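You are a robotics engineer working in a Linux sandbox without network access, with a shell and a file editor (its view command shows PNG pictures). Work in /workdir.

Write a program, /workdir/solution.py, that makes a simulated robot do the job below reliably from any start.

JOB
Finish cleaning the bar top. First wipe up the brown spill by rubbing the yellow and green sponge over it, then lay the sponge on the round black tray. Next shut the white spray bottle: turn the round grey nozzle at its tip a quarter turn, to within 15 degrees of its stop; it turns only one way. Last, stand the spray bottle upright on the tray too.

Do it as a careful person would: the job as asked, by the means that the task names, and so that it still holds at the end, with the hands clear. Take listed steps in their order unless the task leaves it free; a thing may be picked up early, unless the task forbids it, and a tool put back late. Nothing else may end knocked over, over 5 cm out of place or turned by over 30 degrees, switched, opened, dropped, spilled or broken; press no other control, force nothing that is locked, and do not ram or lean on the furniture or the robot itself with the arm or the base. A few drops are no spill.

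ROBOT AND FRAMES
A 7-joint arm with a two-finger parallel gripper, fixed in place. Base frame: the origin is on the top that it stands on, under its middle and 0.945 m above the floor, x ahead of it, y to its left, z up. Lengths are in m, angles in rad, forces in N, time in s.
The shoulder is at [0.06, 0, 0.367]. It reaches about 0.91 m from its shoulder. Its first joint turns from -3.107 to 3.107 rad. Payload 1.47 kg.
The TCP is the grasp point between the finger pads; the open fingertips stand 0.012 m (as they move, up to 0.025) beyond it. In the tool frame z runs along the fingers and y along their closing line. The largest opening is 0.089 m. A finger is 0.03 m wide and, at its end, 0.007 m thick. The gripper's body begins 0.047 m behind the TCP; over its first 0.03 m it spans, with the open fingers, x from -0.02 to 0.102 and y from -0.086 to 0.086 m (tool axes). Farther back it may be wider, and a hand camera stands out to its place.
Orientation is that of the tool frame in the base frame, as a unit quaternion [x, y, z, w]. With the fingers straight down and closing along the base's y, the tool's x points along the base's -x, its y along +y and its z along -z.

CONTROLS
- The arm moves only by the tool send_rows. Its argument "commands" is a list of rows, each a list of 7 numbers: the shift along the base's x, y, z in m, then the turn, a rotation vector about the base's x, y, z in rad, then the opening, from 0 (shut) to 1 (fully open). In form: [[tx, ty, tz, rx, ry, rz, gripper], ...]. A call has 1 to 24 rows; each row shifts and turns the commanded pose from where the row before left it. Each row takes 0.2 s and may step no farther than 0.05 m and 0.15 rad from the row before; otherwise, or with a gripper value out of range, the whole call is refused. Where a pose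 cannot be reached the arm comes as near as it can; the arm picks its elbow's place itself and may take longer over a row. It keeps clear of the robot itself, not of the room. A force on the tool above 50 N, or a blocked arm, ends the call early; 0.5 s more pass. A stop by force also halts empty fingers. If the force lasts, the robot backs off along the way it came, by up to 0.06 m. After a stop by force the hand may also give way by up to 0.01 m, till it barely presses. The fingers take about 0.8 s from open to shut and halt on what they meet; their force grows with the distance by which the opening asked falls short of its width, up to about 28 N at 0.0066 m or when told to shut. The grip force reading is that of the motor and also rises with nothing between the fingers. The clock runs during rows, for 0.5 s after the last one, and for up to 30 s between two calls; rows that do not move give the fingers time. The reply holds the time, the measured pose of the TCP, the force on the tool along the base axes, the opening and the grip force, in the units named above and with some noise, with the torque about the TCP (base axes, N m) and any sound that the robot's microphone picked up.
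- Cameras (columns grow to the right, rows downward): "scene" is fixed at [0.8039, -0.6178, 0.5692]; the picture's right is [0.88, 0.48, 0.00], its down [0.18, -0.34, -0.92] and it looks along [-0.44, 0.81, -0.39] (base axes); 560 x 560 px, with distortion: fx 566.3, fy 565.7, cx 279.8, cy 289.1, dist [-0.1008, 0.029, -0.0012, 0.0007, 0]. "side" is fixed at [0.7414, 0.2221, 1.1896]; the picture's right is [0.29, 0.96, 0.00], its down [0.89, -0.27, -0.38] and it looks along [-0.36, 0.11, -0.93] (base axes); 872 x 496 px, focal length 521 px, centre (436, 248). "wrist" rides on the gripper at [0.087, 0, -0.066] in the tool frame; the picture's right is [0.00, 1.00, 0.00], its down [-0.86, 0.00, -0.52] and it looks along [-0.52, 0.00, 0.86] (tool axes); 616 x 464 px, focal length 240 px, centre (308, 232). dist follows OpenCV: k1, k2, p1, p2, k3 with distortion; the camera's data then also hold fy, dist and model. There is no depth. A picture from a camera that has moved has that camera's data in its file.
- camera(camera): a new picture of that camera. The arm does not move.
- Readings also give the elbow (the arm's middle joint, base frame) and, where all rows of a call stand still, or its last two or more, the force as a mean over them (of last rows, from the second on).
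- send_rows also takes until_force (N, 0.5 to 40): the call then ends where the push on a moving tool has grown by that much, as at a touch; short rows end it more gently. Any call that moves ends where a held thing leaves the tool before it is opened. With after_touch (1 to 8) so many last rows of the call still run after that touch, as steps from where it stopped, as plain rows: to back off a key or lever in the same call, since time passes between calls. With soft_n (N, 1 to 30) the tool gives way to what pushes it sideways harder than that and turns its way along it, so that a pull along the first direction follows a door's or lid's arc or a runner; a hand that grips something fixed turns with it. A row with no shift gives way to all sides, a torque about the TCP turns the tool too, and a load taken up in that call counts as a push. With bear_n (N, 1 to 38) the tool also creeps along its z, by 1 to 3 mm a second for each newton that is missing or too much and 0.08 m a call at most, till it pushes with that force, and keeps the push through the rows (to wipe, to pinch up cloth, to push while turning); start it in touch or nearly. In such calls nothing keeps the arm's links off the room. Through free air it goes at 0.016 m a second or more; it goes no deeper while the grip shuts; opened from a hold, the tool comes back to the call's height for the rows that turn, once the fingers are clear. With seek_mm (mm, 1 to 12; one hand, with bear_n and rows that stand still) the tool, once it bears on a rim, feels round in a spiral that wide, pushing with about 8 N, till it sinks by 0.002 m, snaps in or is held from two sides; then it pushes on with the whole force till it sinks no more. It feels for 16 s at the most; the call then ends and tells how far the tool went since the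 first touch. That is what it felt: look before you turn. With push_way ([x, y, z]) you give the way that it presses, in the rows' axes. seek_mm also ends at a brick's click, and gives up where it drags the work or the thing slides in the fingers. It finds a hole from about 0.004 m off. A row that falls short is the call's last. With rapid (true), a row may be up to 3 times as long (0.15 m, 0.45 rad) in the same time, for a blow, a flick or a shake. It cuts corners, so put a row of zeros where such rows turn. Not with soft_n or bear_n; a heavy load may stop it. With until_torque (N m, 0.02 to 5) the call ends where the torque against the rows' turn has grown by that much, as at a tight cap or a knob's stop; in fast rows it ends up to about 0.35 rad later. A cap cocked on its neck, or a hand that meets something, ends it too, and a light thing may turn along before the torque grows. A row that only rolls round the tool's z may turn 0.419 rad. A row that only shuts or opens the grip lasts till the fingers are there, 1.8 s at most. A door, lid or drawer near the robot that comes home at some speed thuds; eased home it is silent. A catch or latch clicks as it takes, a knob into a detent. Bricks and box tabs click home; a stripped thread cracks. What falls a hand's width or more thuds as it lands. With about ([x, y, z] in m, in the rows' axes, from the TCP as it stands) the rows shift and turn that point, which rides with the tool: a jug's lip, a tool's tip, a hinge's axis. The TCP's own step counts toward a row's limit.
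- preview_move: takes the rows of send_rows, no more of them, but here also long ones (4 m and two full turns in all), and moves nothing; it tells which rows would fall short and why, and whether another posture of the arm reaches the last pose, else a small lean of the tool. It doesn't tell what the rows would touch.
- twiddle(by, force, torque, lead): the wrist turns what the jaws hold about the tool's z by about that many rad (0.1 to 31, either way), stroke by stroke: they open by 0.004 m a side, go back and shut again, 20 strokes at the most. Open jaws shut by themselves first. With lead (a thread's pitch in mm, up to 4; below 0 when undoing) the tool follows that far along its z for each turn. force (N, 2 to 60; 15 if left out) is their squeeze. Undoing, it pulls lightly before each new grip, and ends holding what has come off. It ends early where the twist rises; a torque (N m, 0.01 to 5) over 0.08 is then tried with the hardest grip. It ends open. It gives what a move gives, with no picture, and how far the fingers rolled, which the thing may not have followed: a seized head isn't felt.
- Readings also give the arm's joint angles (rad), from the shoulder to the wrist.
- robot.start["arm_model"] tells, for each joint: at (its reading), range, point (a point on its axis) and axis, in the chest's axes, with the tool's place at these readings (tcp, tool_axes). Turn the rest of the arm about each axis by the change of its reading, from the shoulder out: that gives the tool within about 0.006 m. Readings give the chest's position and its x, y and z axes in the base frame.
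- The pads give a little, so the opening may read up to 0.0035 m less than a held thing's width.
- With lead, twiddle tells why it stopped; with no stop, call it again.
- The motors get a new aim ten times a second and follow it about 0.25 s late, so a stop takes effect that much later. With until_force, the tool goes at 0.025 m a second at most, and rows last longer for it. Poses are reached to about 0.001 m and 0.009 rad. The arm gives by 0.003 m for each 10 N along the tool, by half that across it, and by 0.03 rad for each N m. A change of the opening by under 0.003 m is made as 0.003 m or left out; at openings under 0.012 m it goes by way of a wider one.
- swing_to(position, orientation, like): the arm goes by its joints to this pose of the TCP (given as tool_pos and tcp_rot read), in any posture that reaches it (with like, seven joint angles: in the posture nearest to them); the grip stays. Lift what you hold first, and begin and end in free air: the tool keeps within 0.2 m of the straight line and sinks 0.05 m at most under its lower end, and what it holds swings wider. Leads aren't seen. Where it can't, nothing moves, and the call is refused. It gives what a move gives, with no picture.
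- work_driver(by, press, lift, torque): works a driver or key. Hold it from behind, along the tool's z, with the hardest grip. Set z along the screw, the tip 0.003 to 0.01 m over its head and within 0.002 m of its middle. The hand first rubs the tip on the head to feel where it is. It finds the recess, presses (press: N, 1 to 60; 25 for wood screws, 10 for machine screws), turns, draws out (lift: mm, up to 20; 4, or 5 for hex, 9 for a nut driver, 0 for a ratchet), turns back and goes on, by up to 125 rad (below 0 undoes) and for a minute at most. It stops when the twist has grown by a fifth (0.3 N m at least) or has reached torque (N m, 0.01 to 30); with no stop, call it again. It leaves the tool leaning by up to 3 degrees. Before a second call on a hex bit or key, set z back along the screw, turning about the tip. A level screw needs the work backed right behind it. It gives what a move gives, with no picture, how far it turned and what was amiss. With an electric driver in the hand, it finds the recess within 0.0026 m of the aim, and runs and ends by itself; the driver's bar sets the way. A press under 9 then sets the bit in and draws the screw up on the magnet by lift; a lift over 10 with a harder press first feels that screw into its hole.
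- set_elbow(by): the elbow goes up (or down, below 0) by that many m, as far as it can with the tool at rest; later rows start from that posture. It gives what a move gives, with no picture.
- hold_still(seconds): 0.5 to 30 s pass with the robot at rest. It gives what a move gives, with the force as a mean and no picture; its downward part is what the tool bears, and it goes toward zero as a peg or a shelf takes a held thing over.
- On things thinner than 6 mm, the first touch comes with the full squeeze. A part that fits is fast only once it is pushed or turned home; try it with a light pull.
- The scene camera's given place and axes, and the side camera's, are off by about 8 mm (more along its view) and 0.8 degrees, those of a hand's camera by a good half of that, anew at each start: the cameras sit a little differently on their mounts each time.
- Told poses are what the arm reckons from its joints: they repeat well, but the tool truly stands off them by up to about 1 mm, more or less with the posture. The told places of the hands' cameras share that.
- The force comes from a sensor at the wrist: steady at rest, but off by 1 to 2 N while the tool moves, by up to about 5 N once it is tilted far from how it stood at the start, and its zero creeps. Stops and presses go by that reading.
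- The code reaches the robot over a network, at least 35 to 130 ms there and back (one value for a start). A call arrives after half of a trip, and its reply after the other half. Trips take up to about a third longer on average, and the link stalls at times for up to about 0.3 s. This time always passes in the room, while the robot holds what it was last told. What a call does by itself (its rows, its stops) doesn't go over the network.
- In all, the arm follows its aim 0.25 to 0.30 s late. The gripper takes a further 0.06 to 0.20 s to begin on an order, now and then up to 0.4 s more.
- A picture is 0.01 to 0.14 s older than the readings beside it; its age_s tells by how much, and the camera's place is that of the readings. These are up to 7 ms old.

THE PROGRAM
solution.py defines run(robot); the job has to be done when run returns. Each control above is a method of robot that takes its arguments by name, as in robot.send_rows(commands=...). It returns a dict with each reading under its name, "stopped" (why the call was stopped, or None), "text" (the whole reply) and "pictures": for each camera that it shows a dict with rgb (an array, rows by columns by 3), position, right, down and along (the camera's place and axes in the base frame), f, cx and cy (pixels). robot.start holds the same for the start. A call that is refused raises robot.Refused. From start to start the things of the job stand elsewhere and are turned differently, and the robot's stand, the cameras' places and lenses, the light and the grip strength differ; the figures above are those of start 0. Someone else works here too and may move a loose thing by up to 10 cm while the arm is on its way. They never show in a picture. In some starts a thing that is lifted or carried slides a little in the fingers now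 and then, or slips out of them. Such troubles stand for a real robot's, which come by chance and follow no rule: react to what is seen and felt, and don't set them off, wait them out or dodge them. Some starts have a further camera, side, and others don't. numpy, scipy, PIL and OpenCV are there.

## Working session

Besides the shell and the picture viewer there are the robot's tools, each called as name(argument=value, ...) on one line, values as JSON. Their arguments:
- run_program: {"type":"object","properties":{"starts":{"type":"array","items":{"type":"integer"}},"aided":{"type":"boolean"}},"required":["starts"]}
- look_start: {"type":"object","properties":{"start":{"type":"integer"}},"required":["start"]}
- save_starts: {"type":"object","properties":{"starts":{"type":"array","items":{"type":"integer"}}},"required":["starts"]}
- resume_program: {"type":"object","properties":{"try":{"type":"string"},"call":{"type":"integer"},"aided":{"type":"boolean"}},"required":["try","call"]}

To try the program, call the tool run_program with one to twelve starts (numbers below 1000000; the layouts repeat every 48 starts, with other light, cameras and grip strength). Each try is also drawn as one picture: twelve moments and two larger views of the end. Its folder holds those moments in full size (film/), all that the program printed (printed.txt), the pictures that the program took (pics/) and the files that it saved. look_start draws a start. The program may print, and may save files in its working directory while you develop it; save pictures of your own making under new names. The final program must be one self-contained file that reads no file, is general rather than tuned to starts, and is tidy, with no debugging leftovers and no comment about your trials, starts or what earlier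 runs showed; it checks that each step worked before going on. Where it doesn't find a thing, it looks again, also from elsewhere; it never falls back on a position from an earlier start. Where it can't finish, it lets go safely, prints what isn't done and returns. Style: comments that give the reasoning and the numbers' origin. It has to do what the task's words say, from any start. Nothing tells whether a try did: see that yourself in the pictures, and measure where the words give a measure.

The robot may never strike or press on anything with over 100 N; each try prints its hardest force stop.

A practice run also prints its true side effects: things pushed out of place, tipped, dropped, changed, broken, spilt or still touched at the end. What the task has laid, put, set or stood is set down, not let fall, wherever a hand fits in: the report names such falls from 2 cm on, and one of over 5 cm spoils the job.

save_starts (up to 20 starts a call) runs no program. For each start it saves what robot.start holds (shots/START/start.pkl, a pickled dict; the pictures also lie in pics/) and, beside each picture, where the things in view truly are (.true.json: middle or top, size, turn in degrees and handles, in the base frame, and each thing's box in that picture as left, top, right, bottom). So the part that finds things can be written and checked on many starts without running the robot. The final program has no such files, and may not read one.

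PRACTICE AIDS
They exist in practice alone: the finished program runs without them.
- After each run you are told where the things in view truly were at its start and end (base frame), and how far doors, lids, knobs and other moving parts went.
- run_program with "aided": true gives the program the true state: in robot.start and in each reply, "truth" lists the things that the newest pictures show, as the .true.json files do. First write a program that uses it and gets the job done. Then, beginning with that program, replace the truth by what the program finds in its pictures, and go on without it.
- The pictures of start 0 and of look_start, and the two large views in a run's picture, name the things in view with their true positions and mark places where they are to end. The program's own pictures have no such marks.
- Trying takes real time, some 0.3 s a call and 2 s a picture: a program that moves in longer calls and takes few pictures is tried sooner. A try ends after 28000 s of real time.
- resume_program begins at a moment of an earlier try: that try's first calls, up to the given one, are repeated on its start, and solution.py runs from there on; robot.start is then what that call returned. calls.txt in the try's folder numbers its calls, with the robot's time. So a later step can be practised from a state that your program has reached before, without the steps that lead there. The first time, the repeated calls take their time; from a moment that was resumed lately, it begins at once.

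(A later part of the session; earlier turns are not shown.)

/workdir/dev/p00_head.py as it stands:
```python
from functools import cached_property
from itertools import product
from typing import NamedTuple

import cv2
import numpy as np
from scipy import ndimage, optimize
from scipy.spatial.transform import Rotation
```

```bash
cd /workdir; cat dev/p50_job.py
```

```text
# ---------------------------------------------------------------- the job

CAMERA_PLACE = np.array([0.087, 0, -0.066])
# Things are best seen 12 degrees above the picture's middle, clear of the fingers.
SIGHT_LINE = np.array([-0.33, 0, 0.944])
CARRY = TRAY_RIM + 0.018         # loads ride just above the tray's rim
SPONGE_GRIP = 0.039              # squashes the 0.06 m sponge with about 8 N
SPONGE_BALLS = np.array([(x, y, 0.016, 0.018) for x in (-.03, 0, .03) for y in (-.015, .015)])
NOZZLE_GAP, NECK_GAP, PRESS_GAP = 0.042, 0.052, 0.025


def camera_poses(target, distances, elevations, azimuths):
    """Tool poses that aim the camera at a point, and the azimuth of each."""
    poses, sides = [], []
    for distance, elevation, azimuth in product(distances, np.radians(elevations), azimuths):
        out = np.cos(elevation) * heading(azimuth) + np.sin(elevation) * EZ
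        level = tool_frame(-out, heading(azimuth + np.pi / 2))
        for roll in np.radians(np.arange(0, 360, 60)):
            rot = level @ turn(EZ, roll) @ tool_frame(SIGHT_LINE, EY).T
            poses.append((target + distance * out - rot @ CAMERA_PLACE, rot))
            sides.append(azimuth)
    return poses, np.array(sides)


def holding(thing, grip):
    """The tool's pose, for a grip given in the thing's own frame."""
    return thing.to_base(grip[0]), turn(EZ, thing.yaw) @ grip[1]


def held_balls(balls, grip):
    return np.column_stack([(balls[:, :3] - grip[0]) @ grip[1], balls[:, 3]])


def carry_path(start, goal, grip, height=CARRY, count=7):
    """Tool poses that carry a thing level from above one place to above another."""
    return [holding(Thing((start.place + share * (goal.place - start.place)) * [1, 1, 0] + height * EZ,
                          start.yaw + share * (goal.yaw - start.yaw)), grip)
            for share in np.linspace(0, 1, count)]


def lowest_corner(rot, gap):
    """From the TCP to the middle between the fingertips' lowest corners."""
    side = -np.sign(np.round(rot[2, 0], 6)) * FINGER_WIDTH / 2
    return rot @ np.array([side, 0, fingertip(gap)])


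def sponge_grips():
    """Grips across the sponge's width, leaning up to 30 degrees along it. The
    tips stay 0.009 m above its underside: it squashes 0.005 m in wiping."""
    grips, costs = [], []
    for lean, flip in product(np.radians([0, 15, -15, 30, -30]), (1, -1)):
        rot = tool_frame(np.sin(lean) * EX - np.cos(lean) * EZ, flip * EY)
        pads = -(fingertip(SPONGE_GRIP) - 0.011) * rot[:, 2]
        grips.append((pads * [1, 1, 0] + (0.009 - lowest_corner(rot, SPONGE_GRIP)[2]) * EZ, rot))
        costs.append(0.012 * abs(lean))
    return grips, costs


def wipe_track(spill, yaw):
    """Zigzag of sponge places over the spill's points. It moves broadside on,
    in lanes a third of its length apart, and its middle reaches the spill's ends."""
    frame = Thing(spill.mean(0), yaw)
    own = frame.to_own(spill)
    low, high = own.min(0), own.max(0)
    middle = (low + high) / 2
    half = max((high[0] - low[0]) / 2 - 0.024, 0.004)
    stroke = max((high[1] - low[1]) / 2, 0.025)
    lanes = np.linspace(-half, half, int(np.ceil(2 * half / 0.032)) + 1)
    return [Thing(frame.to_base(middle + [lane, end * (-1) ** k * stroke, 0]), yaw)
            for k, lane in enumerate(lanes) for end in (-1, 1)]


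def nozzle_grip(slant, roll, flip):
    """Pads on the nozzle's sides, in the bottle's frame. Slant 0 comes from the
    front, 90 degrees square to the axis; the whole is rolled about the axis. The
    fingers' leading corner stays 0.003 m short of the head."""
    along = np.cos(slant) * EX - np.sin(slant) * EZ
    across = np.sin(slant) * EX + np.cos(slant) * EZ
    past_axis = 0.009 * np.cos(2 * slant) if slant else FINGER_WIDTH / 2
    corner = np.array([NOZZLE_ROOT - 0.003, 0, past_axis])
    tcp = corner - FINGER_WIDTH / 2 * across - fingertip(2 * NOZZLE_RADIUS) * along
    return NOZZLE_Z * EZ + turn(EX, roll) @ tcp, turn(EX, roll) @ tool_frame(along, flip * EY)


def neck_grips():
    """Level grips on the neck, just under the collar, which then bears the
    bottle if it slides. None comes within 60 degrees of the trigger."""
    grips, costs = [], []
    for side, dip in product(np.radians(np.arange(-120, 121, 20)), np.radians([0, 12])):
        along = -np.cos(dip) * heading(side) - np.sin(dip) * EZ
        rot = tool_frame(along, heading(side + np.pi / 2))
        if abs(side) > np.radians(50):
            grips.append((NECK_Z * EZ - 0.011 * along, rot))
            costs.append(0.02 * dip)
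    return grips, costs


class Job:
    def __init__(self, robot):
        self.arm = Arm(robot.start)
        self.room = Room(self.arm)
        self.hand = Hand(robot, self.arm, self.room)
        self.sponge = self.spill = self.bar = None
        self.grip = None         # how the sponge or the bottle is held, in its own frame
        self.holds = ""

    # ------------------------------------------------------------ looking

    def plan(self, paths, stages, costs=0.0, from_here=False):
        now = self.hand.posture
        return self.room.plan(paths, stages, now, costs, now if from_here else None)

    def look_from(self, poses, costs=0.0):
        """Take a picture from the best of these poses; gives it and the index."""
        plan = self.plan([[pose] for pose in poses], [Stage(self.hand.gap)], costs)
        if plan is None:
            raise Trouble("no place to look from")
        self.hand.travel(plan.posture)
        return self.hand.picture(), plan.index

    def overview(self, place, count=1):
        """Pictures of a place's surroundings from high up, from different sides."""
        poses, sides = camera_poses(place, (0.45, 0.55), (50, 70), np.radians(np.arange(0, 360, 45)))
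        views, costs = [], np.zeros(len(poses))
        for _ in range(count):
            view, index = self.look_from(poses, costs)
            views.append(view)
            costs = costs + 0.05 * (abs(wrap(sides - sides[index])) < 1.2)
        return views

    def sweep(self, offset):
        """Pictures of all that lies within reach, from about 0.65 m up: out along
        an inner arc and back along an outer one. The hand is rolled and leant
        differently for each, which the camera's calibration needs."""
        hand = self.hand
        if self.room.clutter is None and hand.pose[0][2] < 0.52:
            hand.move([shifted(hand.pose, (0.52 - hand.pose[0][2]) * EZ)], speed=0.15)
        way = 1 if hand.posture[0] > 0 else -1
        inner = [(way * (turned + offset), -0.55, 0, 1.9, -0.3 * roll, 1.7, roll) for turned, roll
                 in zip((1.0, 0.5, 0, -0.5, -1.0), way * np.array([-1.5, 0, 1.5, 0, -1.5]))]
        outer = [(way * (turned + offset), 0.35, 0, 1.05, -0.25 * roll, 1.5, roll) for turned, roll
                 in zip((-0.95, -0.5, 0, 0.5, 0.95), way * np.array([0, -1.0, 0, 1.0, 0]))]
        views = []
        for posture in inner + outer:
            hand.travel(np.array(posture, float))
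            views.append(hand.picture())
        return views

    def survey(self):
        """Calibrate the camera, find the four things and map the rest."""
        room, views = self.room, []
        self.hand.grip(MAX_GAP)
        for offset in (0, 0.25, -0.25):
            views += self.sweep(offset)
            calibrated = self.hand.mount.calibrate(views)
            room.tray, room.bottle = find_tray(views), find_bottle(views)
            self.sponge, self.spill = find_sponge(views), find_spill(views)
            missing = [name for name, thing in (("tray", room.tray), ("bottle", room.bottle),
                                                ("sponge", self.sponge), ("spill", self.spill))
                       if thing is None]
            if calibrated and not missing:
                self.bar, room.clutter = map_bar(views, room, self.sponge, self.spill)
                return
        raise Trouble("not found: " + (", ".join(missing) or "the camera's mounting"))

    def relocate(self, find, last, name):
        """Look for a thing round its last place, then everywhere."""
        for look in (lambda: self.overview(last.place), lambda: self.overview(last.place, 3),
                     lambda: self.sweep(0.1)):
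            thing = find(look())
            if thing is not None:
                return thing
        raise Trouble(f"the {name} is not to be seen")

    def see_sponge(self):
        """Update the sponge from where the hand is; tells whether it lies as thought."""
        before = self.sponge
        self.sponge = find_sponge([self.hand.picture()])
        if self.sponge is None:
            self.sponge = before
            self.sponge = self.relocate(find_sponge, before, "sponge")
            return False
        turned = wrap(self.sponge.yaw - before.yaw, np.pi)
        self.sponge = self.sponge._replace(yaw=before.yaw + turned)
        return (level_distance(self.sponge.place, before.place) < 0.012 and abs(turned) < 0.2
                and self.sponge.rest == before.rest)

    # ------------------------------------------------------------ the sponge

    def plan_pickup(self, sponge):
        """A grip on the sponge from which the spill can be wiped, with its plan."""
        paths, costs, options = [], [], []
        for (grip, cost), turned in product(zip(*sponge_grips()), np.radians([0, 40, -40, 80, -80, 120, -120])):
            pose, track = holding(sponge, grip), wipe_track(self.spill, sponge.yaw + turned)
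            paths.append([shifted(pose, 0.065 * EZ), pose] + carry_path(sponge, track[0], grip, count=5)
                         + [holding(place, grip) for place in track[:2] + track[-2:]])
            costs.append(cost + 0.003 * abs(turned))
            options.append(grip)
        plan = self.plan(paths, [Stage(MAX_GAP, touch="bar")] * 2 + [Stage(SPONGE_GRIP, touch="bar")] * 9,
                         np.array(costs))
        return plan and (options[plan.index], plan)

    def take_sponge(self):
        hand = self.hand
        for _ in range(10):
            flat = self.sponge.rest in ("flat", "flipped")
            pickup = flat and self.plan_pickup(self.sponge)
            if not pickup or pickup[1].clearance < 0.03 and self.drag_goal() is not None:
                self.drag_sponge() if flat else self.topple_sponge()
                continue
            grip, plan = pickup
            hand.grip(MAX_GAP)
            hand.travel(plan.posture)
            if not self.see_sponge():
                continue
            pose = holding(self.sponge, grip)
            above = shifted(pose, 0.065 * EZ)
            hand.move([shifted(pose, 0.04 * EZ)])
            if hand.follow([pose], speed=0.025, until_force=6):
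                hand.move([above])
                self.see_sponge()
                continue
            hand.grip(SPONGE_GRIP)
            if hand.squeeze > 3:
                self.grip, self.holds = grip, "sponge"
                hand.follow([shifted(pose, CARRY * EZ)], speed=0.06)
                if self.has_sponge():
                    return
            self.holds = ""
            hand.grip(MAX_GAP)
            hand.move([above])
            self.see_sponge()
        raise Trouble("the sponge could not be picked up")

    def has_sponge(self):
        """Empty fingers at this opening read no force; on the sponge, about 8 N."""
        return self.hand.squeeze > 2.5 and self.hand.gap > SPONGE_GRIP - 0.004

    def held_thing(self):
        """Where the held thing is now, going by the grip."""
        pos, rot = self.hand.pose
        own = rot @ self.grip[1].T
        return Thing(pos - own @ self.grip[0], np.arctan2(own[1, 0], own[0, 0]))

    def drag_goal(self):
        """The nearest place on the way to the spill where the sponge can be
        gripped with room to spare, else the best one short of the spill."""
        sponge, best, best_clearance = self.sponge, None, 0
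        way = unit((self.spill.mean(0) - sponge.place) * [1, 1, 0])
        for distance in np.arange(0.03, 0.45, 0.025):
            there = sponge._replace(place=sponge.place + distance * way)
            if box_distance(there.to_own(self.spill), -SPONGE / 2, SPONGE / 2).min() < -0.01 or (
                    best is not None and box_distance(there.to_own(self.spill), -SPONGE / 2, SPONGE / 2).min() < 0.003):
                break
            pickup = self.plan_pickup(there)
            if pickup and pickup[1].clearance > best_clearance + 0.004:
                best, best_clearance = there, pickup[1].clearance
                if best_clearance > 0.045:
                    break
        return best

    def drag_sponge(self):
        """Draw the sponge towards the spill under two fingertips: the hand
        reaches farther that way, and fits into tighter corners."""
        sponge, goal = self.sponge, self.drag_goal()
        if goal is None:
            raise Trouble("no place from which the sponge could be gripped")
        shift = goal.place - sponge.place
        # Pressed behind its middle it slides; pressed ahead of it, it slowly rolls
        # over, so that is done only for want of reach, and for a short way.
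        for ahead, length in ((-0.008, 1), (-0.008, 0.06), (-0.001, 0.04), (0.007, 0.025), (0.014, 0.018)):
            stroke = unit(shift) * min(length, np.linalg.norm(shift) + 0.006)
            if self.press_and_draw(sponge.place + ahead * unit(shift) + SPONGE[2] * EZ, stroke):
                return
        raise Trouble("the sponge is out of reach")

    def topple_sponge(self):
        """Roll a sponge that stands on a narrow side back onto a broad one."""
        sponge = self.sponge
        height = SPONGE[1] if sponge.rest == "side" else SPONGE[0]
        across = heading(sponge.yaw + np.pi / 2)
        inward = np.sign(across @ (self.room.tray.place - sponge.place)) * across
        for way in (inward, -inward):
            if self.press_and_draw(sponge.place + 0.008 * way + height * EZ, height * way):
                return
        raise Trouble("the sponge stands on its side, out of reach")

    def press_and_draw(self, point, stroke):
        """Press on the sponge at this point and draw along; False if out of reach."""
        hand, paths, costs = self.hand, [], []
        outward = np.arctan2(*(point - self.arm.shoulder)[1::-1])
        for side, lean, flip in product(np.radians([0, 15, -15, 35, -35, 90, -90, 135, -135, 180]),
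                                        np.radians([12, 25, 35, 43, 50, 58]), (1, -1)):
            rot = tool_frame(np.sin(lean) * heading(outward + side) - np.cos(lean) * EZ,
                             flip * heading(outward + side + np.pi / 2))
            pose = (point - 0.005 * EZ - lowest_corner(rot, PRESS_GAP), rot)
            paths.append([shifted(pose, 0.05 * EZ)] + [shifted(pose, s * stroke) for s in np.linspace(0, 1, 6)]
                         + [shifted(pose, stroke + 0.05 * EZ)])
            costs.append(0.01 * lean + 0.01 * (rot[2, 0] < 0))    # the camera sees more from above
        plan = self.plan(paths, [Stage(PRESS_GAP, touch="bar")] * 8, np.array(costs))
        if plan is None:
            return False
        hand.grip(PRESS_GAP)
        hand.travel(plan.posture)
        before = self.sponge
        if self.see_sponge():
            pressed = shifted(paths[plan.index][1], self.sponge.place - before.place)
            hand.move([shifted(pressed, 0.017 * EZ)])
            hand.follow([shifted(pressed, -0.004 * EZ)], speed=0.02, until_force=3)
            hand.follow([shifted(hand.pose, stroke)], speed=0.05, bear_n=4, push_way=[0, 0, -1])
            hand.move([shifted(hand.pose, 0.05 * EZ)])
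            self.sponge = self.sponge._replace(place=self.sponge.place + stroke)
            self.see_sponge()
        return True

    def carry_sponge(self, goals, costs, onward):
        """Carry the sponge low over the bar to above the best of the goals, from
        which `onward(goal)` lists the places that it has to reach next."""
        hand, here = self.hand, self.held_thing()
        stage = Stage(SPONGE_GRIP, held_balls(SPONGE_BALLS, self.grip), "bar")
        paths = [carry_path(here, goal, self.grip) + [holding(p, self.grip) for p in onward(goal)]
                 for goal in goals]
        plan = self.plan(paths, [stage] * len(paths[0]), costs, from_here=True)
        if plan is not None and plan.clearance > TIGHT:
            hand.follow(paths[plan.index][:7])
        else:
            # The arm needs another posture for it.
            plan = self.plan([path[6:] for path in paths], [stage] * len(paths[0][6:]), costs)
            if plan is None:
                raise Trouble("no way to carry the sponge")
            hand.travel(plan.posture, stage._replace(touch=""))
        self.check_sponge()
        if level_distance(hand.pose[0], paths[plan.index][6][0]) > 0.01:
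            raise Trouble("the carry ended early")
        return goals[plan.index]

    def check_sponge(self):
        if not self.has_sponge():
            self.sponge, self.holds = self.held_thing()._replace(place=self.held_thing().place * [1, 1, 0]), ""
            raise Trouble("the sponge slipped out")

    def wipe(self):
        """Rub over the spill, there and back, till no brown is left."""
        hand = self.hand
        for _ in range(4):
            if self.holds != "sponge":
                self.take_sponge()
            turns = np.radians([0, 20, -20, 40, -40, 60, -60, 80, -80, 100, -100, 120, -120])
            goals = [wipe_track(self.spill, self.held_thing().yaw + t)[0] for t in turns]

            def corners(goal):
                track = wipe_track(self.spill, goal.yaw)
                return track[:2] + track[-2:]

            goal = self.carry_sponge(goals, 0.003 * abs(turns), corners)
            track = [holding(place, self.grip) for place in wipe_track(self.spill, goal.yaw)]
            hand.move([shifted(track[0], 0.018 * EZ)])
            hand.follow([shifted(track[0], -0.004 * EZ)], speed=0.02, until_force=3)
            self.check_sponge()
            # 6 N keeps the whole underside on the bar and the fingertips off it.
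            hand.follow(track[1:] + track[-2::-1], speed=0.06, origin=track[0],
                        bear_n=6, push_way=[0, 0, -1])
            self.check_sponge()
            hand.follow([shifted(hand.pose, CARRY * EZ)], speed=0.06)
            self.check_sponge()
            left = self.spill_left()
            if left is None:
                return
            self.spill = left
        raise Trouble("some of the spill is still there")

    def spill_left(self):
        """What is left of the spill, seen past the sponge from two places, since
        the lamps' glare can hide it from one."""
        hand, middle, views = self.hand, self.spill.mean(0), []
        rot = hand.pose[1]
        stage = Stage(SPONGE_GRIP, held_balls(SPONGE_BALLS, self.grip))
        sight = rot @ np.array([-0.18, 0, 0.984])    # 21 degrees above the picture's middle
        for side in (-1, 1, 0):
            options = list(product((0.2, 0.25), (0.06, 0.03, 0)))
            poses = [(middle + sight * height / sight[2] + side * aside * rot[:, 1] - rot @ CAMERA_PLACE, rot)
                     for height, aside in options]
            paths = [[between(hand.pose, pose, s) for s in (0.33, 0.67, 1)] for pose in poses]
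            plan = self.plan(paths, [stage] * 3, np.array([0.2 * (h - a) for h, a in options]), from_here=True)
            if plan is not None and len(views) < 2:
                hand.follow([poses[plan.index]])
                self.check_sponge()
                views.append(hand.picture())
        return find_spill(views, self.spill)

    def lay_sponge(self):
        """Lay the sponge on the half of the tray that is away from the bottle."""
        hand, room = self.hand, self.room
        if self.holds != "sponge":
            self.take_sponge()
        tray = room.tray
        away = np.arctan2(*(tray.place - room.bottle.place)[1::-1])
        options = list(product(np.radians([0, 45, -45, 90, -90]), np.radians([0, 40, -40, 80, -80])))
        goals = [Thing((tray.place + 0.075 * heading(away + side)) * [1, 1, 0] + TRAY_FLOOR * EZ,
                       self.held_thing().yaw + turned) for side, turned in options]
        costs = np.array([0.004 * abs(side) + 0.003 * abs(turned) for side, turned in options])
        goal = self.carry_sponge(goals, costs, lambda goal: [goal])
        self.see_tray()
        if level_distance(goal.place, room.tray.place) > TRAY_FLAT - 0.055:
            raise Trouble("the tray has been moved")
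        pose = holding(goal, self.grip)
        hand.move([shifted(pose, 0.018 * EZ)])
        hand.follow([shifted(pose, -0.002 * EZ)], speed=0.015, until_force=2.5)
        self.sponge, self.holds = goal, ""
        hand.grip(0.08)
        hand.move([shifted(hand.pose, 0.07 * EZ)])
        self.see_sponge()
        if not self.sponge_on_tray():
            raise Trouble("the sponge does not lie on the tray")

    def sponge_on_tray(self):
        return (self.sponge.rest in ("flat", "flipped")
                and level_distance(self.sponge.place, self.room.tray.place) < TRAY_FLAT - 0.03)

    def see_tray(self):
        self.room.tray = find_tray([self.hand.picture()], self.room.tray) or self.room.tray

    # ------------------------------------------------------------ the bottle

    def study_bottle(self):
        """Fix the bottle's pose from two close views that show the trigger;
        gives the angle that the nozzle has still to turn, or None if unclear."""
        room = self.room
        self.hand.grip(NOZZLE_GAP)
        for _ in range(3):
            bottle, views = room.bottle, []
            poses, sides = camera_poses(bottle.to_base([-0.025, 0, 0.24]), (0.19, 0.23), (30, 50),
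                                        bottle.yaw + np.pi + np.radians(np.arange(-140, 141, 20)))
            costs = 0.006 * abs(abs(wrap(sides - bottle.yaw)) - np.radians(105))
            while len(views) < 2:
                view, index = self.look_from(poses, costs)
                views.append(view)
                found = fit_bottle(views, bottle)
                if found is None:
                    break
                room.bottle = bottle = found
                costs = costs + 0.04 * np.maximum(0, 1.2 - abs(wrap(sides - sides[index])))
            else:
                return nozzle_angle(views, bottle)
            room.bottle = find_bottle(views[-1:]) or self.relocate(find_bottle, bottle, "bottle")
        raise Trouble("the bottle's pose is unclear")

    def bottle_in_place(self):
        """Whether a picture from here shows the bottle where it is thought to be."""
        before = self.room.bottle
        found = fit_bottle([self.hand.picture()], before)
        nozzle = [NOZZLE_ROOT, 0, 0]
        return found is not None and level_distance(found.to_base(nozzle), before.to_base(nozzle)) < 0.004

    def shut_nozzle(self):
        """Turn the nozzle till its OFF label is on top."""
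        for _ in range(6):
            angle = self.study_bottle()
            if angle is None:
                raise Trouble("the nozzle's labels could not be read")
            if angle < np.radians(8):
                return
            # Where the arm cannot swing through it all, it takes a second grip.
            for share in (1, 1 / 2, 1 / 3):
                if self.turn_nozzle(angle * share):
                    break
            else:
                raise Trouble("the nozzle is out of reach")
        raise Trouble("the nozzle does not follow the fingers")

    def turn_nozzle(self, angle):
        """One stroke, anticlockwise as seen from the front, which is the way from
        the OFF label to the top. False if the arm cannot make it."""
        hand, bottle, paths, costs = self.hand, self.room.bottle, [], []
        # The closing line never goes past upright, to keep off the trigger.
        firsts = np.linspace(angle - np.pi / 2, np.pi / 2, int((np.pi - angle) / 0.25) + 1)
        for slant, first, flip in product(np.radians([90, 68, 45, 22, 0]), firsts, (1, -1)):
            arc = [holding(bottle, nozzle_grip(slant, roll, flip)) for roll in np.linspace(first, first - angle, 9)]
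            paths.append([backed_off(arc[0], 0.05)] + arc + [backed_off(arc[-1], 0.05)])
            costs.append(0.008 * abs(np.sin(2 * slant)) + 0.004 * abs(first - angle / 2) + 0.003 * (flip < 0))
        plan = self.plan(paths, [Stage(NOZZLE_GAP, touch="bottle")] * 11, np.array(costs))
        if plan is None:
            return False
        ready, *arc, done = paths[plan.index]
        hand.grip(NOZZLE_GAP)
        hand.travel(plan.posture)
        hand.move([ready])
        if not self.bottle_in_place():
            return True
        hand.move([arc[0]], speed=0.04)
        if self.bottle_in_place():
            hand.move([arc[0]])
            hand.grip(0)
            if abs(hand.gap - 2 * NOZZLE_RADIUS) < 0.004:
                hand.follow(arc[1:], spin=0.3, origin=arc[0])
            hand.grip(NOZZLE_GAP)
        hand.move([backed_off(hand.pose, 0.05)], speed=0.05)
        return True

    def bottle_goals(self):
        """Places on the tray's level part, clear of the sponge."""
        tray = self.room.tray.place * [1, 1, 0] + TRAY_FLOOR * EZ
        away = np.arctan2(*(tray - self.sponge.place)[1::-1])
        places = [tray + radius * heading(away + side)
                  for radius, side in ((0.06, 0), (0.075, 0.7), (0.075, -0.7), (0.09, 0))]
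        return [p for p in places if level_distance(p, self.sponge.place) > 0.115] or places[-1:]

    def stand_bottle(self):
        """Carry the bottle by its neck, level and low, and set it on the tray."""
        hand, room = self.hand, self.room
        bottle, paths, costs, options = room.bottle, [], [], []
        for (grip, cost), place, turned in product(zip(*neck_grips()), self.bottle_goals()[:3],
                                                   np.radians([0, 40, -40, 80, -80, 120, -120])):
            goal = Thing(place, bottle.yaw + turned)
            pose, last = holding(bottle, grip), holding(goal, grip)
            paths.append([backed_off(pose, 0.07), pose] + carry_path(bottle, goal, grip)
                         + [last, backed_off(last, 0.07)])
            costs.append(cost + 0.003 * abs(turned) + 0.03 * level_distance(place, bottle.place))
            options.append((grip, goal))
        load = held_balls(BOTTLE_BALLS[:6] * [0, 0, 1, 1] + [0, 0, 0, 0.0], neck_grips()[0][0])
        stages = ([Stage(NECK_GAP, touch="bottle")] * 2 + [Stage(NECK_GAP, load, carrying_bottle=True)] * 8
                  + [Stage(NECK_GAP, carrying_bottle=True)])
        plan = self.plan(paths, stages, np.array(costs))
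        if plan is None:
            raise Trouble("no way to carry the bottle to the tray")
        (ready, pose, *carry, last, _), (grip, goal) = paths[plan.index], options[plan.index]
        hand.grip(NECK_GAP)
        hand.travel(plan.posture)
        if not self.bottle_in_place():
            self.study_bottle()
            raise Trouble("the bottle has been moved")
        hand.move([pose], speed=0.04)
        empty = hand.load()
        hand.grip(0)
        if abs(hand.gap - 0.031) > 0.005:
            hand.grip(NECK_GAP)
            hand.move([ready], speed=0.05)
            self.study_bottle()
            raise Trouble("the fingers missed the bottle's neck")
        self.grip, self.holds = grip, "bottle"
        hand.move(carry[:1], speed=0.05)
        weight = hand.load() - empty
        hand.move(carry[1:], speed=0.08, spin=0.35)
        self.see_tray()
        hand.move([shifted(last, 0.014 * EZ)], speed=0.04)
        hand.follow([shifted(last, -0.006 * EZ)], speed=0.01, until_force=0.7 * weight)
        self.holds, room.bottle = "", goal
        hand.grip(NECK_GAP)
        hand.move([backed_off(hand.pose, 0.07)], speed=0.05)
        self.bottle_in_place()


def run(robot):
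    job = Job(robot)
    job.survey()
    for step in (job.wipe, job.lay_sponge, job.shut_nozzle, job.stand_bottle):
        for _ in range(3):
            try:
                step()
                break
            except Trouble as trouble:
                print(step.__name__, trouble)
```

```bash
cd /workdir; cat dev/stub.py dev/spy.py dev/truthworld.py dev/fake.py dev/t5.py dev/common.py dev/sheet.py
```

```text
import pickle,time
np.set_printoptions(precision=3,suppress=True,linewidth=200)
TRUTH={};LOG=[];SP=[0]
class Mount:
    def calibrate(s,v):return True
class View:
    def __init__(s,*a):pass
def find_tray(v,near=None):return Thing(np.array(TRUTH['round tray']['centre'])*[1,1,0])
def find_bottle(v):w=TW(TRUTH);return Thing(w.b,w.by)
def fit_bottle(v,g):
    b=find_bottle(v);return b if level_distance(b.place,g.place)<.02 else None
def find_sponge(v):w=TW(TRUTH);return Thing(w.s,w.sy)
def find_spill(v,near=None):
    if near is not None:return None
    return TW(TRUTH).spill+.056*heading(np.arange(20)*np.pi/10)
def nozzle_angle(v,b):return np.radians(TRUTH['spray bottle nozzle']['now'])
def map_bar(v,room,sp,spill):
    w=TW(TRUTH);P=np.stack(np.indices(Room.GRID_SHAPE),-1)*Room.GRID_STEP+Room.GRID_LOW
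    return None,np.stack([w.clutter(p) for p in P])
import pickle,time,sys
np.set_printoptions(precision=3,suppress=True,linewidth=200)
if 'TRUTH' not in globals():TRUTH={}
LOG=[]
def _truth(r):
    for t in r.get('truth',[]) or []:
        o=TRUTH.get(t['name'])
        if o and t['name']!='ice cube' and 'nozzle' not in t['name'] and 'trigger' not in t['name'] and np.linalg.norm(np.array(o['centre'])-t['centre'])>.01:print('      TRUTH moved',t['name'],o['centre'],'->',t['centre'],t.get('tilt',''))
        TRUTH[t['name']]=t
class Spy:
    def __init__(s,r):s.r=r;s.start=r.start;s.Refused=r.Refused;_truth(r.start);s.last=r.start;s.n=0
    def __getattr__(s,name):
        def f(**k):
            r=getattr(s.r,name)(**k);s.n+=1;_truth(r)
            fr=sys._getframe(1);names=[]
            while fr is not None and len(names)<3:
                if type(fr.f_locals.get('self')).__name__=='Job':names.append(fr.f_code.co_name)
                fr=fr.f_back
            who='<'.join(names)
            if name=='camera':
                LOG.append(dict(n=s.n,who=who,pic={a:b for a,b in r['pictures'][k['camera']].items() if a!='rgb'},png=cv2.imencode('.png',r['pictures'][k['camera']]['rgb'])[1],q=s.last['joint angles'],gap=s.last['finger_gap'],truth=dict(TRUTH),seen=[t['name'] for t in r.get('truth',[]) or []]));print(s.n,who,'PIC',len(LOG)-1)
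            else:
                s.last=r
                extra=[l[:120] for l in r['text'].split('\n') if not l.startswith(('t:','tool_pos','tcp_rot','ft_f','wrist_t','finger_g','gripper_f','joint a','elbow','chest','joints allow','mean force','stopped in'))]
                if name!='hold_still' or extra:print(s.n,who,name,'t',r['t'],r['tool_pos'],'F',r['ft_force'],'gap',r['finger_gap'],r['gripper_force'],'dq %.2f'%abs(np.array(r['joint angles'])-k['like']).max() if 'like' in k else '',(r['stopped'] or '')[:70],extra or '')
            return r
        return f
_run=run
_plan=Room.plan
def _p(self,paths,stages,now,costs=0.0,start=None):
    t=time.time();r=_plan(self,paths,stages,now,costs,start);print('    plan',sys._getframe(2).f_code.co_name,len(paths),r and (int(r.index),round(float(r.clearance),3),r.posture),'%.1fs'%(time.time()-t));return r
Room.plan=_p
def run(robot):
    try:_run(Spy(robot))
    finally:
        pickle.dump(dict(log=LOG,start={k:v for k,v in robot.start.items() if k!='pictures'}),open('log.pkl','wb'))
        print('\n'*3+'.'*2500)
CLUTTER=[(.285,.07,.04,.226),(-.305,.085,.03,.23),(-.225,-.005,.029,.1),(-.335,-.085,.022,.088),(-.419,.046,.033,.06),(-.419,.19,.039,.34),(-.318,.24,.04,.34),(.4,-.085,.062,.027),(.555,-.085,.062,.027),(.5,.185,.105,.14),(.66,.2,.04,.25),(.04,.27,.04,.25),(-.66,.05,.04,.25),(-.57,.17,.08,.05)]
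def box_d(P,lo,hi):
    d=np.maximum(np.array(lo)-P,P-np.array(hi));return np.linalg.norm(np.maximum(d,0),axis=-1)+np.minimum(d.max(-1),0)
BOX=[((-.052,-.029,0),(.052,.029,.115)),((-.036,-.024,0),(.036,.024,.15)),((-.02,-.018,0),(.02,.018,.228)),((-.061,-.012,.238),(.042,.012,.271)),((-.05,-.006,.198),(.042,.006,.24))]
class TW:
    def __init__(s,T):
        tr=T['round tray'];s.R=turn(EZ,np.radians(tr['yaw']));s.o=np.array(tr['centre'])*[1,1,0]
        b=T['spray bottle'];s.by=np.radians(b['yaw']);s.b=np.array(b['centre'])*[1,1,0]+.005*heading(s.by)
        sp=T['sponge'];c=np.array(sp['corners']);e1=c[1]-c[0];e2=c[2]-c[1];e=e1 if np.linalg.norm(e1[:2])>np.linalg.norm(e2[:2]) else e2
        s.sy=np.arctan2(e[1],e[0]);s.s=np.array(sp['centre'])*[1,1,0];s.spill=s.o+s.R@[-.02,-.315,0]
    def clutter(s,P):
        B=(P-s.o)@s.R;d=box_d(P,(-.135,-.135,0),(.15,.22,.102))
        d=np.minimum(d,np.hypot(P[...,0]+.1,P[...,1]-.17)-.035)
        for x,y,r,h in CLUTTER:
            a=np.hypot(B[...,0]-x,B[...,1]-y)-r;b=B[...,2]-h
            d=np.minimum(d,np.hypot(np.maximum(a,0),np.maximum(b,0))+np.minimum(np.maximum(a,b),0))
        return d
    def bottle(s,P):
        B=(P-s.b)@turn(EZ,s.by);return np.min([box_d(B,*b) for b in BOX],0)
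# kinematic stand-in for the robot, for planner tests
from common import *
import copy
class Fake:
    class Refused(Exception):pass
    def __init__(s,n):
        d,T=load(n);s.T=T;s.start=dict(d,truth=list(T.values()));s.A=Arm(d);s.q=np.array(d['joint angles']);s.gap=.089;s.t=0;s.W=TW(T);s.sp=Thing(s.W.s,s.W.sy);s.b=Thing(s.W.b,s.W.by);s.noz=90.;s.hold=None;s.minc=9
    def rep(s,st=None):
        p,R=s.A.pose(s.q)
        return {'t':round(s.t,1),'tool_pos':np.round(p,4).tolist(),'tcp_rot':Rotation.from_matrix(R).as_quat().tolist(),'joint angles':s.q.tolist(),'finger_gap':s.gap,'gripper_force':8 if s.hold else 0,'ft_force':[0,0,-8 if s.hold=='b' and p[2]>.2 else 0],'stopped':st,'text':'t:'}
    def truth(s):
        T=copy.deepcopy(s.T);T['sponge']['centre']=(s.sp.place+[0,0,.016]).tolist();T['sponge']['corners']=s.sp.to_base([[.045,.03,0],[-.045,.03,0],[-.045,-.03,0],[.045,-.03,0]]).tolist()
        T['spray bottle']['centre']=s.b.to_base([-.005,0,.135]).tolist();T['spray bottle']['yaw']=np.degrees(s.b.yaw);T['spray bottle nozzle']['now']=s.noz
        return list(T.values())
    def camera(s,camera):return {'pictures':{'wrist':{'rgb':np.zeros((2,2,3),np.uint8)}},'truth':s.truth()}
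    def hold_still(s,seconds):s.t+=seconds;return s.rep()
    def swing_to(s,position,orientation,like):
        for q in np.linspace(s.q,like,8)[1:]:s.go(q)
        s.t+=1.7;return s.rep()
    def go(s,q,drag=False):
        p0,R0=s.A.pose(s.q);s.q=np.array(q);p,R=s.A.pose(q);M=R@R0.T;dy=np.arctan2(M[1,0],M[0,0])
        mv=lambda t:Thing(p+M@(t.place-p0),t.yaw+dy)
        if s.hold=='s' or drag:s.sp=mv(s.sp)
        if s.hold=='b':s.b=mv(s.b)
        if s.hold=='n':s.noz+=np.degrees(Rotation.from_matrix(M).as_rotvec()@heading(s.b.yaw))
    def send_rows(s,commands,**k):
        for c in commands:
            p,R=s.A.pose(s.q);c=np.array(c);w=c[6]*.089
            if w<.04 and not s.hold:
                if np.linalg.norm(p-s.sp.place)<.05 and w>.03:s.hold='s'
                elif w==0:s.hold='b' if p[2]<.22 else 'n'
            if w>.04:s.hold=None
            s.gap={'b':.031,'n':.024}.get(s.hold,w)
            q,e=s.A.step(s.q,p+c[:3],Rotation.from_rotvec(c[3:6]).as_matrix()@R,5);s.go(q,'bear_n' in k and not s.hold);s.t+=.2
            if e>.002 or s.A.slack(q)<0:return s.rep('short')
        s.t+=.5;return s.rep()
import sys,io,contextlib,traceback
exec(''.join(open(f).read() for f in 'p00_head.py p10_arm.py p20_room.py truthworld.py stub.py p40_hand.py p50_job.py spy.py fake.py'.split()))
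for n in eval(sys.argv[1]):
    t=time.time();TRUTH.clear();F=Fake(n);o=io.StringIO()
    with contextlib.redirect_stdout(o):
        try:run(F)
        except Exception:print('EXC',traceback.format_exc()[-600:])
    open(f'/tmp/fake{n}.txt','w').write(o.getvalue())
    L=o.getvalue().split('\n');bad=[l for l in L if l.startswith(('wipe','lay_','shut_','stand_','EXC')) or 'Error' in l]
    pl=[(l.split()[1][:9],l.split()[4].strip(',')) for l in L if l.startswith('    plan') and 'None' not in l and 'look_from' not in l and 'spill_left' not in l]
    print(n,'%.0fs sim %.0f'%(time.time()-t,F.t),'swings',sum('swing_to' in l for l in L),'noz %.0f'%F.noz,' '.join(a[:5]+b[1:] for a,b in pl),bad,flush=True)
import pickle, json, numpy as np, glob, os
def load(s):
    d=pickle.load(open(f'/workdir/shots/{s}/start.pkl','rb'))
    T={}
    for f in glob.glob(f'/workdir/shots/{s}/pics/*.true.json'):
        for t in json.load(open(f))['things']: T[t['name']]=t
    return d,T
import sys,glob
from PIL import Image,ImageDraw
d=sys.argv[1];pat=sys.argv[2] if len(sys.argv)>2 else '*';cols=int(sys.argv[3]) if len(sys.argv)>3 else 4;w=int(sys.argv[4]) if len(sys.argv)>4 else 400
import os
d=d if os.path.isdir(d) else glob.glob(f'/workdir/runs/{d}_*')[0]
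F=[f for p in pat.split(',') for f in sorted(glob.glob(f'{d}/pics/{p}.png'))]
if len(sys.argv)>5:F=eval('F['+sys.argv[5]+']')
h=w*3//4
im=Image.new('RGB',(w*cols,h*((len(F)+cols-1)//cols)))
for i,f in enumerate(F):
    I=Image.open(f);I.thumbnail((w,h),Image.LANCZOS);ImageDraw.Draw(I).text((3,3),f.split('/')[-1][:-4],fill=(255,0,0));im.paste(I,(i%cols*w,i//cols*h))
im.save('/workdir/dev/v.png')
```

```bash
cd /workdir/dev; export OMP_NUM_THREADS=1; python3 t5.py '[0,22]'; grep -v swing_to /tmp/fake0.txt | cut -c1-220 | head -70; echo ----; grep -v swing_to /tmp/fake22.txt | cut -c1-200 | head -50
```

```text
0 7s sim 124 swings 37 noz 0 plan_.022 carry.036 turn_.055 stand.038 ['wipe no way to carry the sponge', 'wipe no way to carry the sponge', 'wipe no way to carry the sponge']
22 10s sim 100 swings 32 noz 0 turn_.055 stand.041 ['wipe no place from which the sponge could be gripped', 'wipe no place from which the sponge could be gripped', 'wipe no place from which the sponge could be gripped', 'lay_sponge no place from which the sponge could be gripped', 'lay_sponge no place from which the sponge could be gripped', 'lay_sponge no place from which the sponge could be gripped']
1 sweep<survey send_rows t 1.3 [0.1654, 0.4062, 0.5196] F [0, 0, 0] gap 0.089 0   
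4 sweep<survey PIC 0
7 sweep<survey PIC 1
11 sweep<survey PIC 2
15 sweep<survey PIC 3
19 sweep<survey PIC 4
23 sweep<survey PIC 5
26 sweep<survey PIC 6
29 sweep<survey PIC 7
32 sweep<survey PIC 8
35 sweep<survey PIC 9
    plan plan_pickup 70 (54, 0.022, array([ 0.835,  1.028, -0.079,  1.33 , -0.367,  0.312,  0.686])) 0.1s
    plan plan_pickup 70 None 0.1s
    plan plan_pickup 70 None 0.1s
    plan plan_pickup 70 None 0.2s
    plan plan_pickup 70 None 0.2s
39 see_sponge<take_sponge<wipe PIC 10
40 take_sponge<wipe send_rows t 34.9 [0.6032, 0.5251, 0.0773] F [0, 0, 0] gap 0.089 0   
41 take_sponge<wipe send_rows t 37.2 [0.6031, 0.5252, 0.0372] F [0, 0, 0] gap 0.089 0   
42 take_sponge<wipe send_rows t 38.1 [0.6031, 0.5252, 0.0372] F [0, 0, 0] gap 0.039 8   
43 take_sponge<wipe send_rows t 39.4 [0.6032, 0.5252, 0.0793] F [0, 0, 0] gap 0.039 8   
    plan carry_sponge 13 None 0.0s
    plan carry_sponge 13 None 0.1s
wipe no way to carry the sponge
    plan carry_sponge 13 None 0.0s
    plan carry_sponge 13 None 0.1s
wipe no way to carry the sponge
    plan carry_sponge 13 None 0.0s
    plan carry_sponge 13 None 0.1s
wipe no way to carry the sponge
    plan carry_sponge 25 (2, 0.036, array([ 0.839,  1.082, -0.09 ,  1.302, -0.369,  0.285,  0.699])) 0.0s
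44 carry_sponge<lay_sponge send_rows t 43.7 [0.7011, 0.1908, 0.0793] F [0, 0, 0] gap 0.039 8   
      TRUTH moved sponge [0.609, 0.528, 0.016] -> [0.7074095519506832, 0.18915566922180913, 0.058049170348473664] 
46 see_tray<lay_sponge PIC 11
47 lay_sponge send_rows t 45.1 [0.7012, 0.1908, 0.0593] F [0, 0, 0] gap 0.039 8   
48 lay_sponge send_rows t 47.0 [0.7011, 0.1908, 0.0392] F [0, 0, 0] gap 0.039 8   
49 lay_sponge send_rows t 47.9 [0.7011, 0.1908, 0.0392] F [0, 0, 0] gap 0.08 0   
50 lay_sponge send_rows t 49.2 [0.7011, 0.1908, 0.1092] F [0, 0, 0] gap 0.08 0   
      TRUTH moved sponge [0.7074095519506832, 0.18915566922180913, 0.058049170348473664] -> [0.7074185375606891, 0.18914508594165072, 0.017998340696945787] 
52 see_sponge<lay_sponge PIC 12
53 study_bottle<shut_nozzle send_rows t 50.6 [0.7011, 0.1908, 0.1092] F [0, 0, 0] gap 0.042 0   
    plan look_from 360 (292, 0.055, array([ 1.376,  0.191, -0.031,  1.72 , -0.371,  1.694,  0.81 ])) 0.8s
57 look_from<study_bottle<shut_nozzle PIC 13
    plan look_from 360 (339, 0.055, array([ 0.526, -0.738,  0.268,  2.584,  0.393,  0.971,  2.556])) 0.7s
61 look_from<study_bottle<shut_nozzle PIC 14
    plan turn_nozzle 70 (62, 0.055, array([ 0.998,  0.706,  0.931,  2.233, -1.321,  2.226,  0.561])) 0.3s
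66 turn_nozzle<shut_nozzle send_rows t 65.9 [0.1962, 0.3418, 0.259] F [0, 0, 0] gap 0.042 0   
68 bottle_in_place<turn_nozzle<shut_nozzle PIC 15
69 turn_nozzle<shut_nozzle send_rows t 68.3 [0.2448, 0.3305, 0.259] F [0, 0, 0] gap 0.042 0   
71 bottle_in_place<turn_nozzle<shut_nozzle PIC 16
72 turn_nozzle<shut_nozzle send_rows t 69.5 [0.2449, 0.3305, 0.259] F [0, 0, 0] gap 0.042 0   
73 turn_nozzle<shut_nozzle send_rows t 70.4 [0.2449, 0.3305, 0.259] F [0, 0, 0] gap 0.024 8   
74 turn_nozzle<shut_nozzle send_rows t 75.7 [0.2449, 0.3305, 0.259] F [0, 0, 0] gap 0.024 8   
75 turn_nozzle<shut_nozzle send_rows t 77.8 [0.2449, 0.3305, 0.259] F [0, 0, 0] gap 0.024 8   
76 turn_nozzle<shut_nozzle send_rows t 78.7 [0.2449, 0.3305, 0.259] F [0, 0, 0] gap 0.042 0   
77 turn_nozzle<shut_nozzle send_rows t 80.2 [0.1961, 0.3417, 0.259] F [0, 0, 0] gap 0.042 0   
    plan look_from 360 (110, 0.055, array([ 0.142,  0.878,  1.294,  1.325, -0.604,  2.073, -1.06 ])) 0.6s
82 look_from<study_bottle<shut_nozzle PIC 17
    plan look_from 360 (160, 0.055, array([-1.169,  1.577,  2.02 ,  2.565, -1.035,  1.242, -1.932])) 0.7s
88 look_from<study_bottle<shut_nozzle PIC 18
    plan stand_bottle 336 (301, 0.038, array([-1.515, -1.418,  2.565,  0.849, -0.37 ,  2.252,  2.306])) 0.7s
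89 stand_bottle send_rows t 94.0 [0.3247, 0.2618, 0.3352] F [0, 0, 0] gap 0.052 0   
97 bottle_in_place<stand_bottle PIC 19
98 stand_bottle send_rows t 107.0 [0.3136, 0.3244, 0.19] F [0, 0, 0] gap 0.052 0   
101 stand_bottle send_rows t 108.9 [0.3136, 0.3244, 0.19] F [0, 0, 0] gap 0.031 8   
102 stand_bottle send_rows t 110.4 [0.3137, 0.3244, 0.232] F [0, 0, -8] gap 0.031 8   
105 stand_bottle send_rows t 115.5 [0.5634, 0.194, 0.232] F [0, 0, -8] gap 0.031 8   
      TRUTH moved spray bottle [0.312, 0.315, 0.135] -> [0.5617796107562966, 0.18458007842449753, 0.17700000000002822] 0
107 see_tray<stand_bottle PIC 20
108 stand_bottle send_rows t 117.3 [0.5634, 0.194, 0.208] F [0, 0, -8] gap 0.031 8   
----
1 sweep<survey send_rows t 0.7 [0.3773, 0.1043, 0.5196] F [0, 0, 0] gap 0.089 0   
4 sweep<survey PIC 22
7 sweep<survey PIC 23
11 sweep<survey PIC 24
15 sweep<survey PIC 25
19 sweep<survey PIC 26
23 sweep<survey PIC 27
26 sweep<survey PIC 28
29 sweep<survey PIC 29
32 sweep<survey PIC 30
35 sweep<survey PIC 31
    plan plan_pickup 70 None 0.1s
    plan plan_pickup 70 None 0.1s
    plan plan_pickup 70 None 0.1s
    plan plan_pickup 70 None 0.1s
    plan plan_pickup 70 None 0.2s
wipe no place from which the sponge could be gripped
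    plan plan_pickup 70 None 0.0s
    plan plan_pickup 70 None 0.1s
    plan plan_pickup 70 None 0.1s
    plan plan_pickup 70 None 0.1s
    plan plan_pickup 70 None 0.2s
wipe no place from which the sponge could be gripped
    plan plan_pickup 70 None 0.1s
    plan plan_pickup 70 None 0.1s
    plan plan_pickup 70 None 0.1s
    plan plan_pickup 70 None 0.1s
    plan plan_pickup 70 None 0.2s
wipe no place from which the sponge could be gripped
    plan plan_pickup 70 None 0.0s
    plan plan_pickup 70 None 0.1s
    plan plan_pickup 70 None 0.1s
    plan plan_pickup 70 None 0.1s
    plan plan_pickup 70 None 0.2s
lay_sponge no place from which the sponge could be gripped
    plan plan_pickup 70 None 0.0s
    plan plan_pickup 70 None 0.1s
    plan plan_pickup 70 None 0.1s
    plan plan_pickup 70 None 0.1s
    plan plan_pickup 70 None 0.2s
lay_sponge no place from which the sponge could be gripped
    plan plan_pickup 70 None 0.1s
    plan plan_pickup 70 None 0.1s
    plan plan_pickup 70 None 0.1s
    plan plan_pickup 70 None 0.1s
    plan plan_pickup 70 None 0.2s
lay_sponge no place from which the sponge could be gripped
36 study_bottle<shut_nozzle send_rows t 30.4 [0.413, 0.4935, 0.5374] F [0, 0, 0] gap 0.042 0   
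    plan look_from 360 (201, 0.055, array([ 0.902,  0.509,  0.417,  1.338, -0.492,  1.99 , -0.436])) 0.7s
39 look_from<study_bottle<shut_nozzle PIC 32
```

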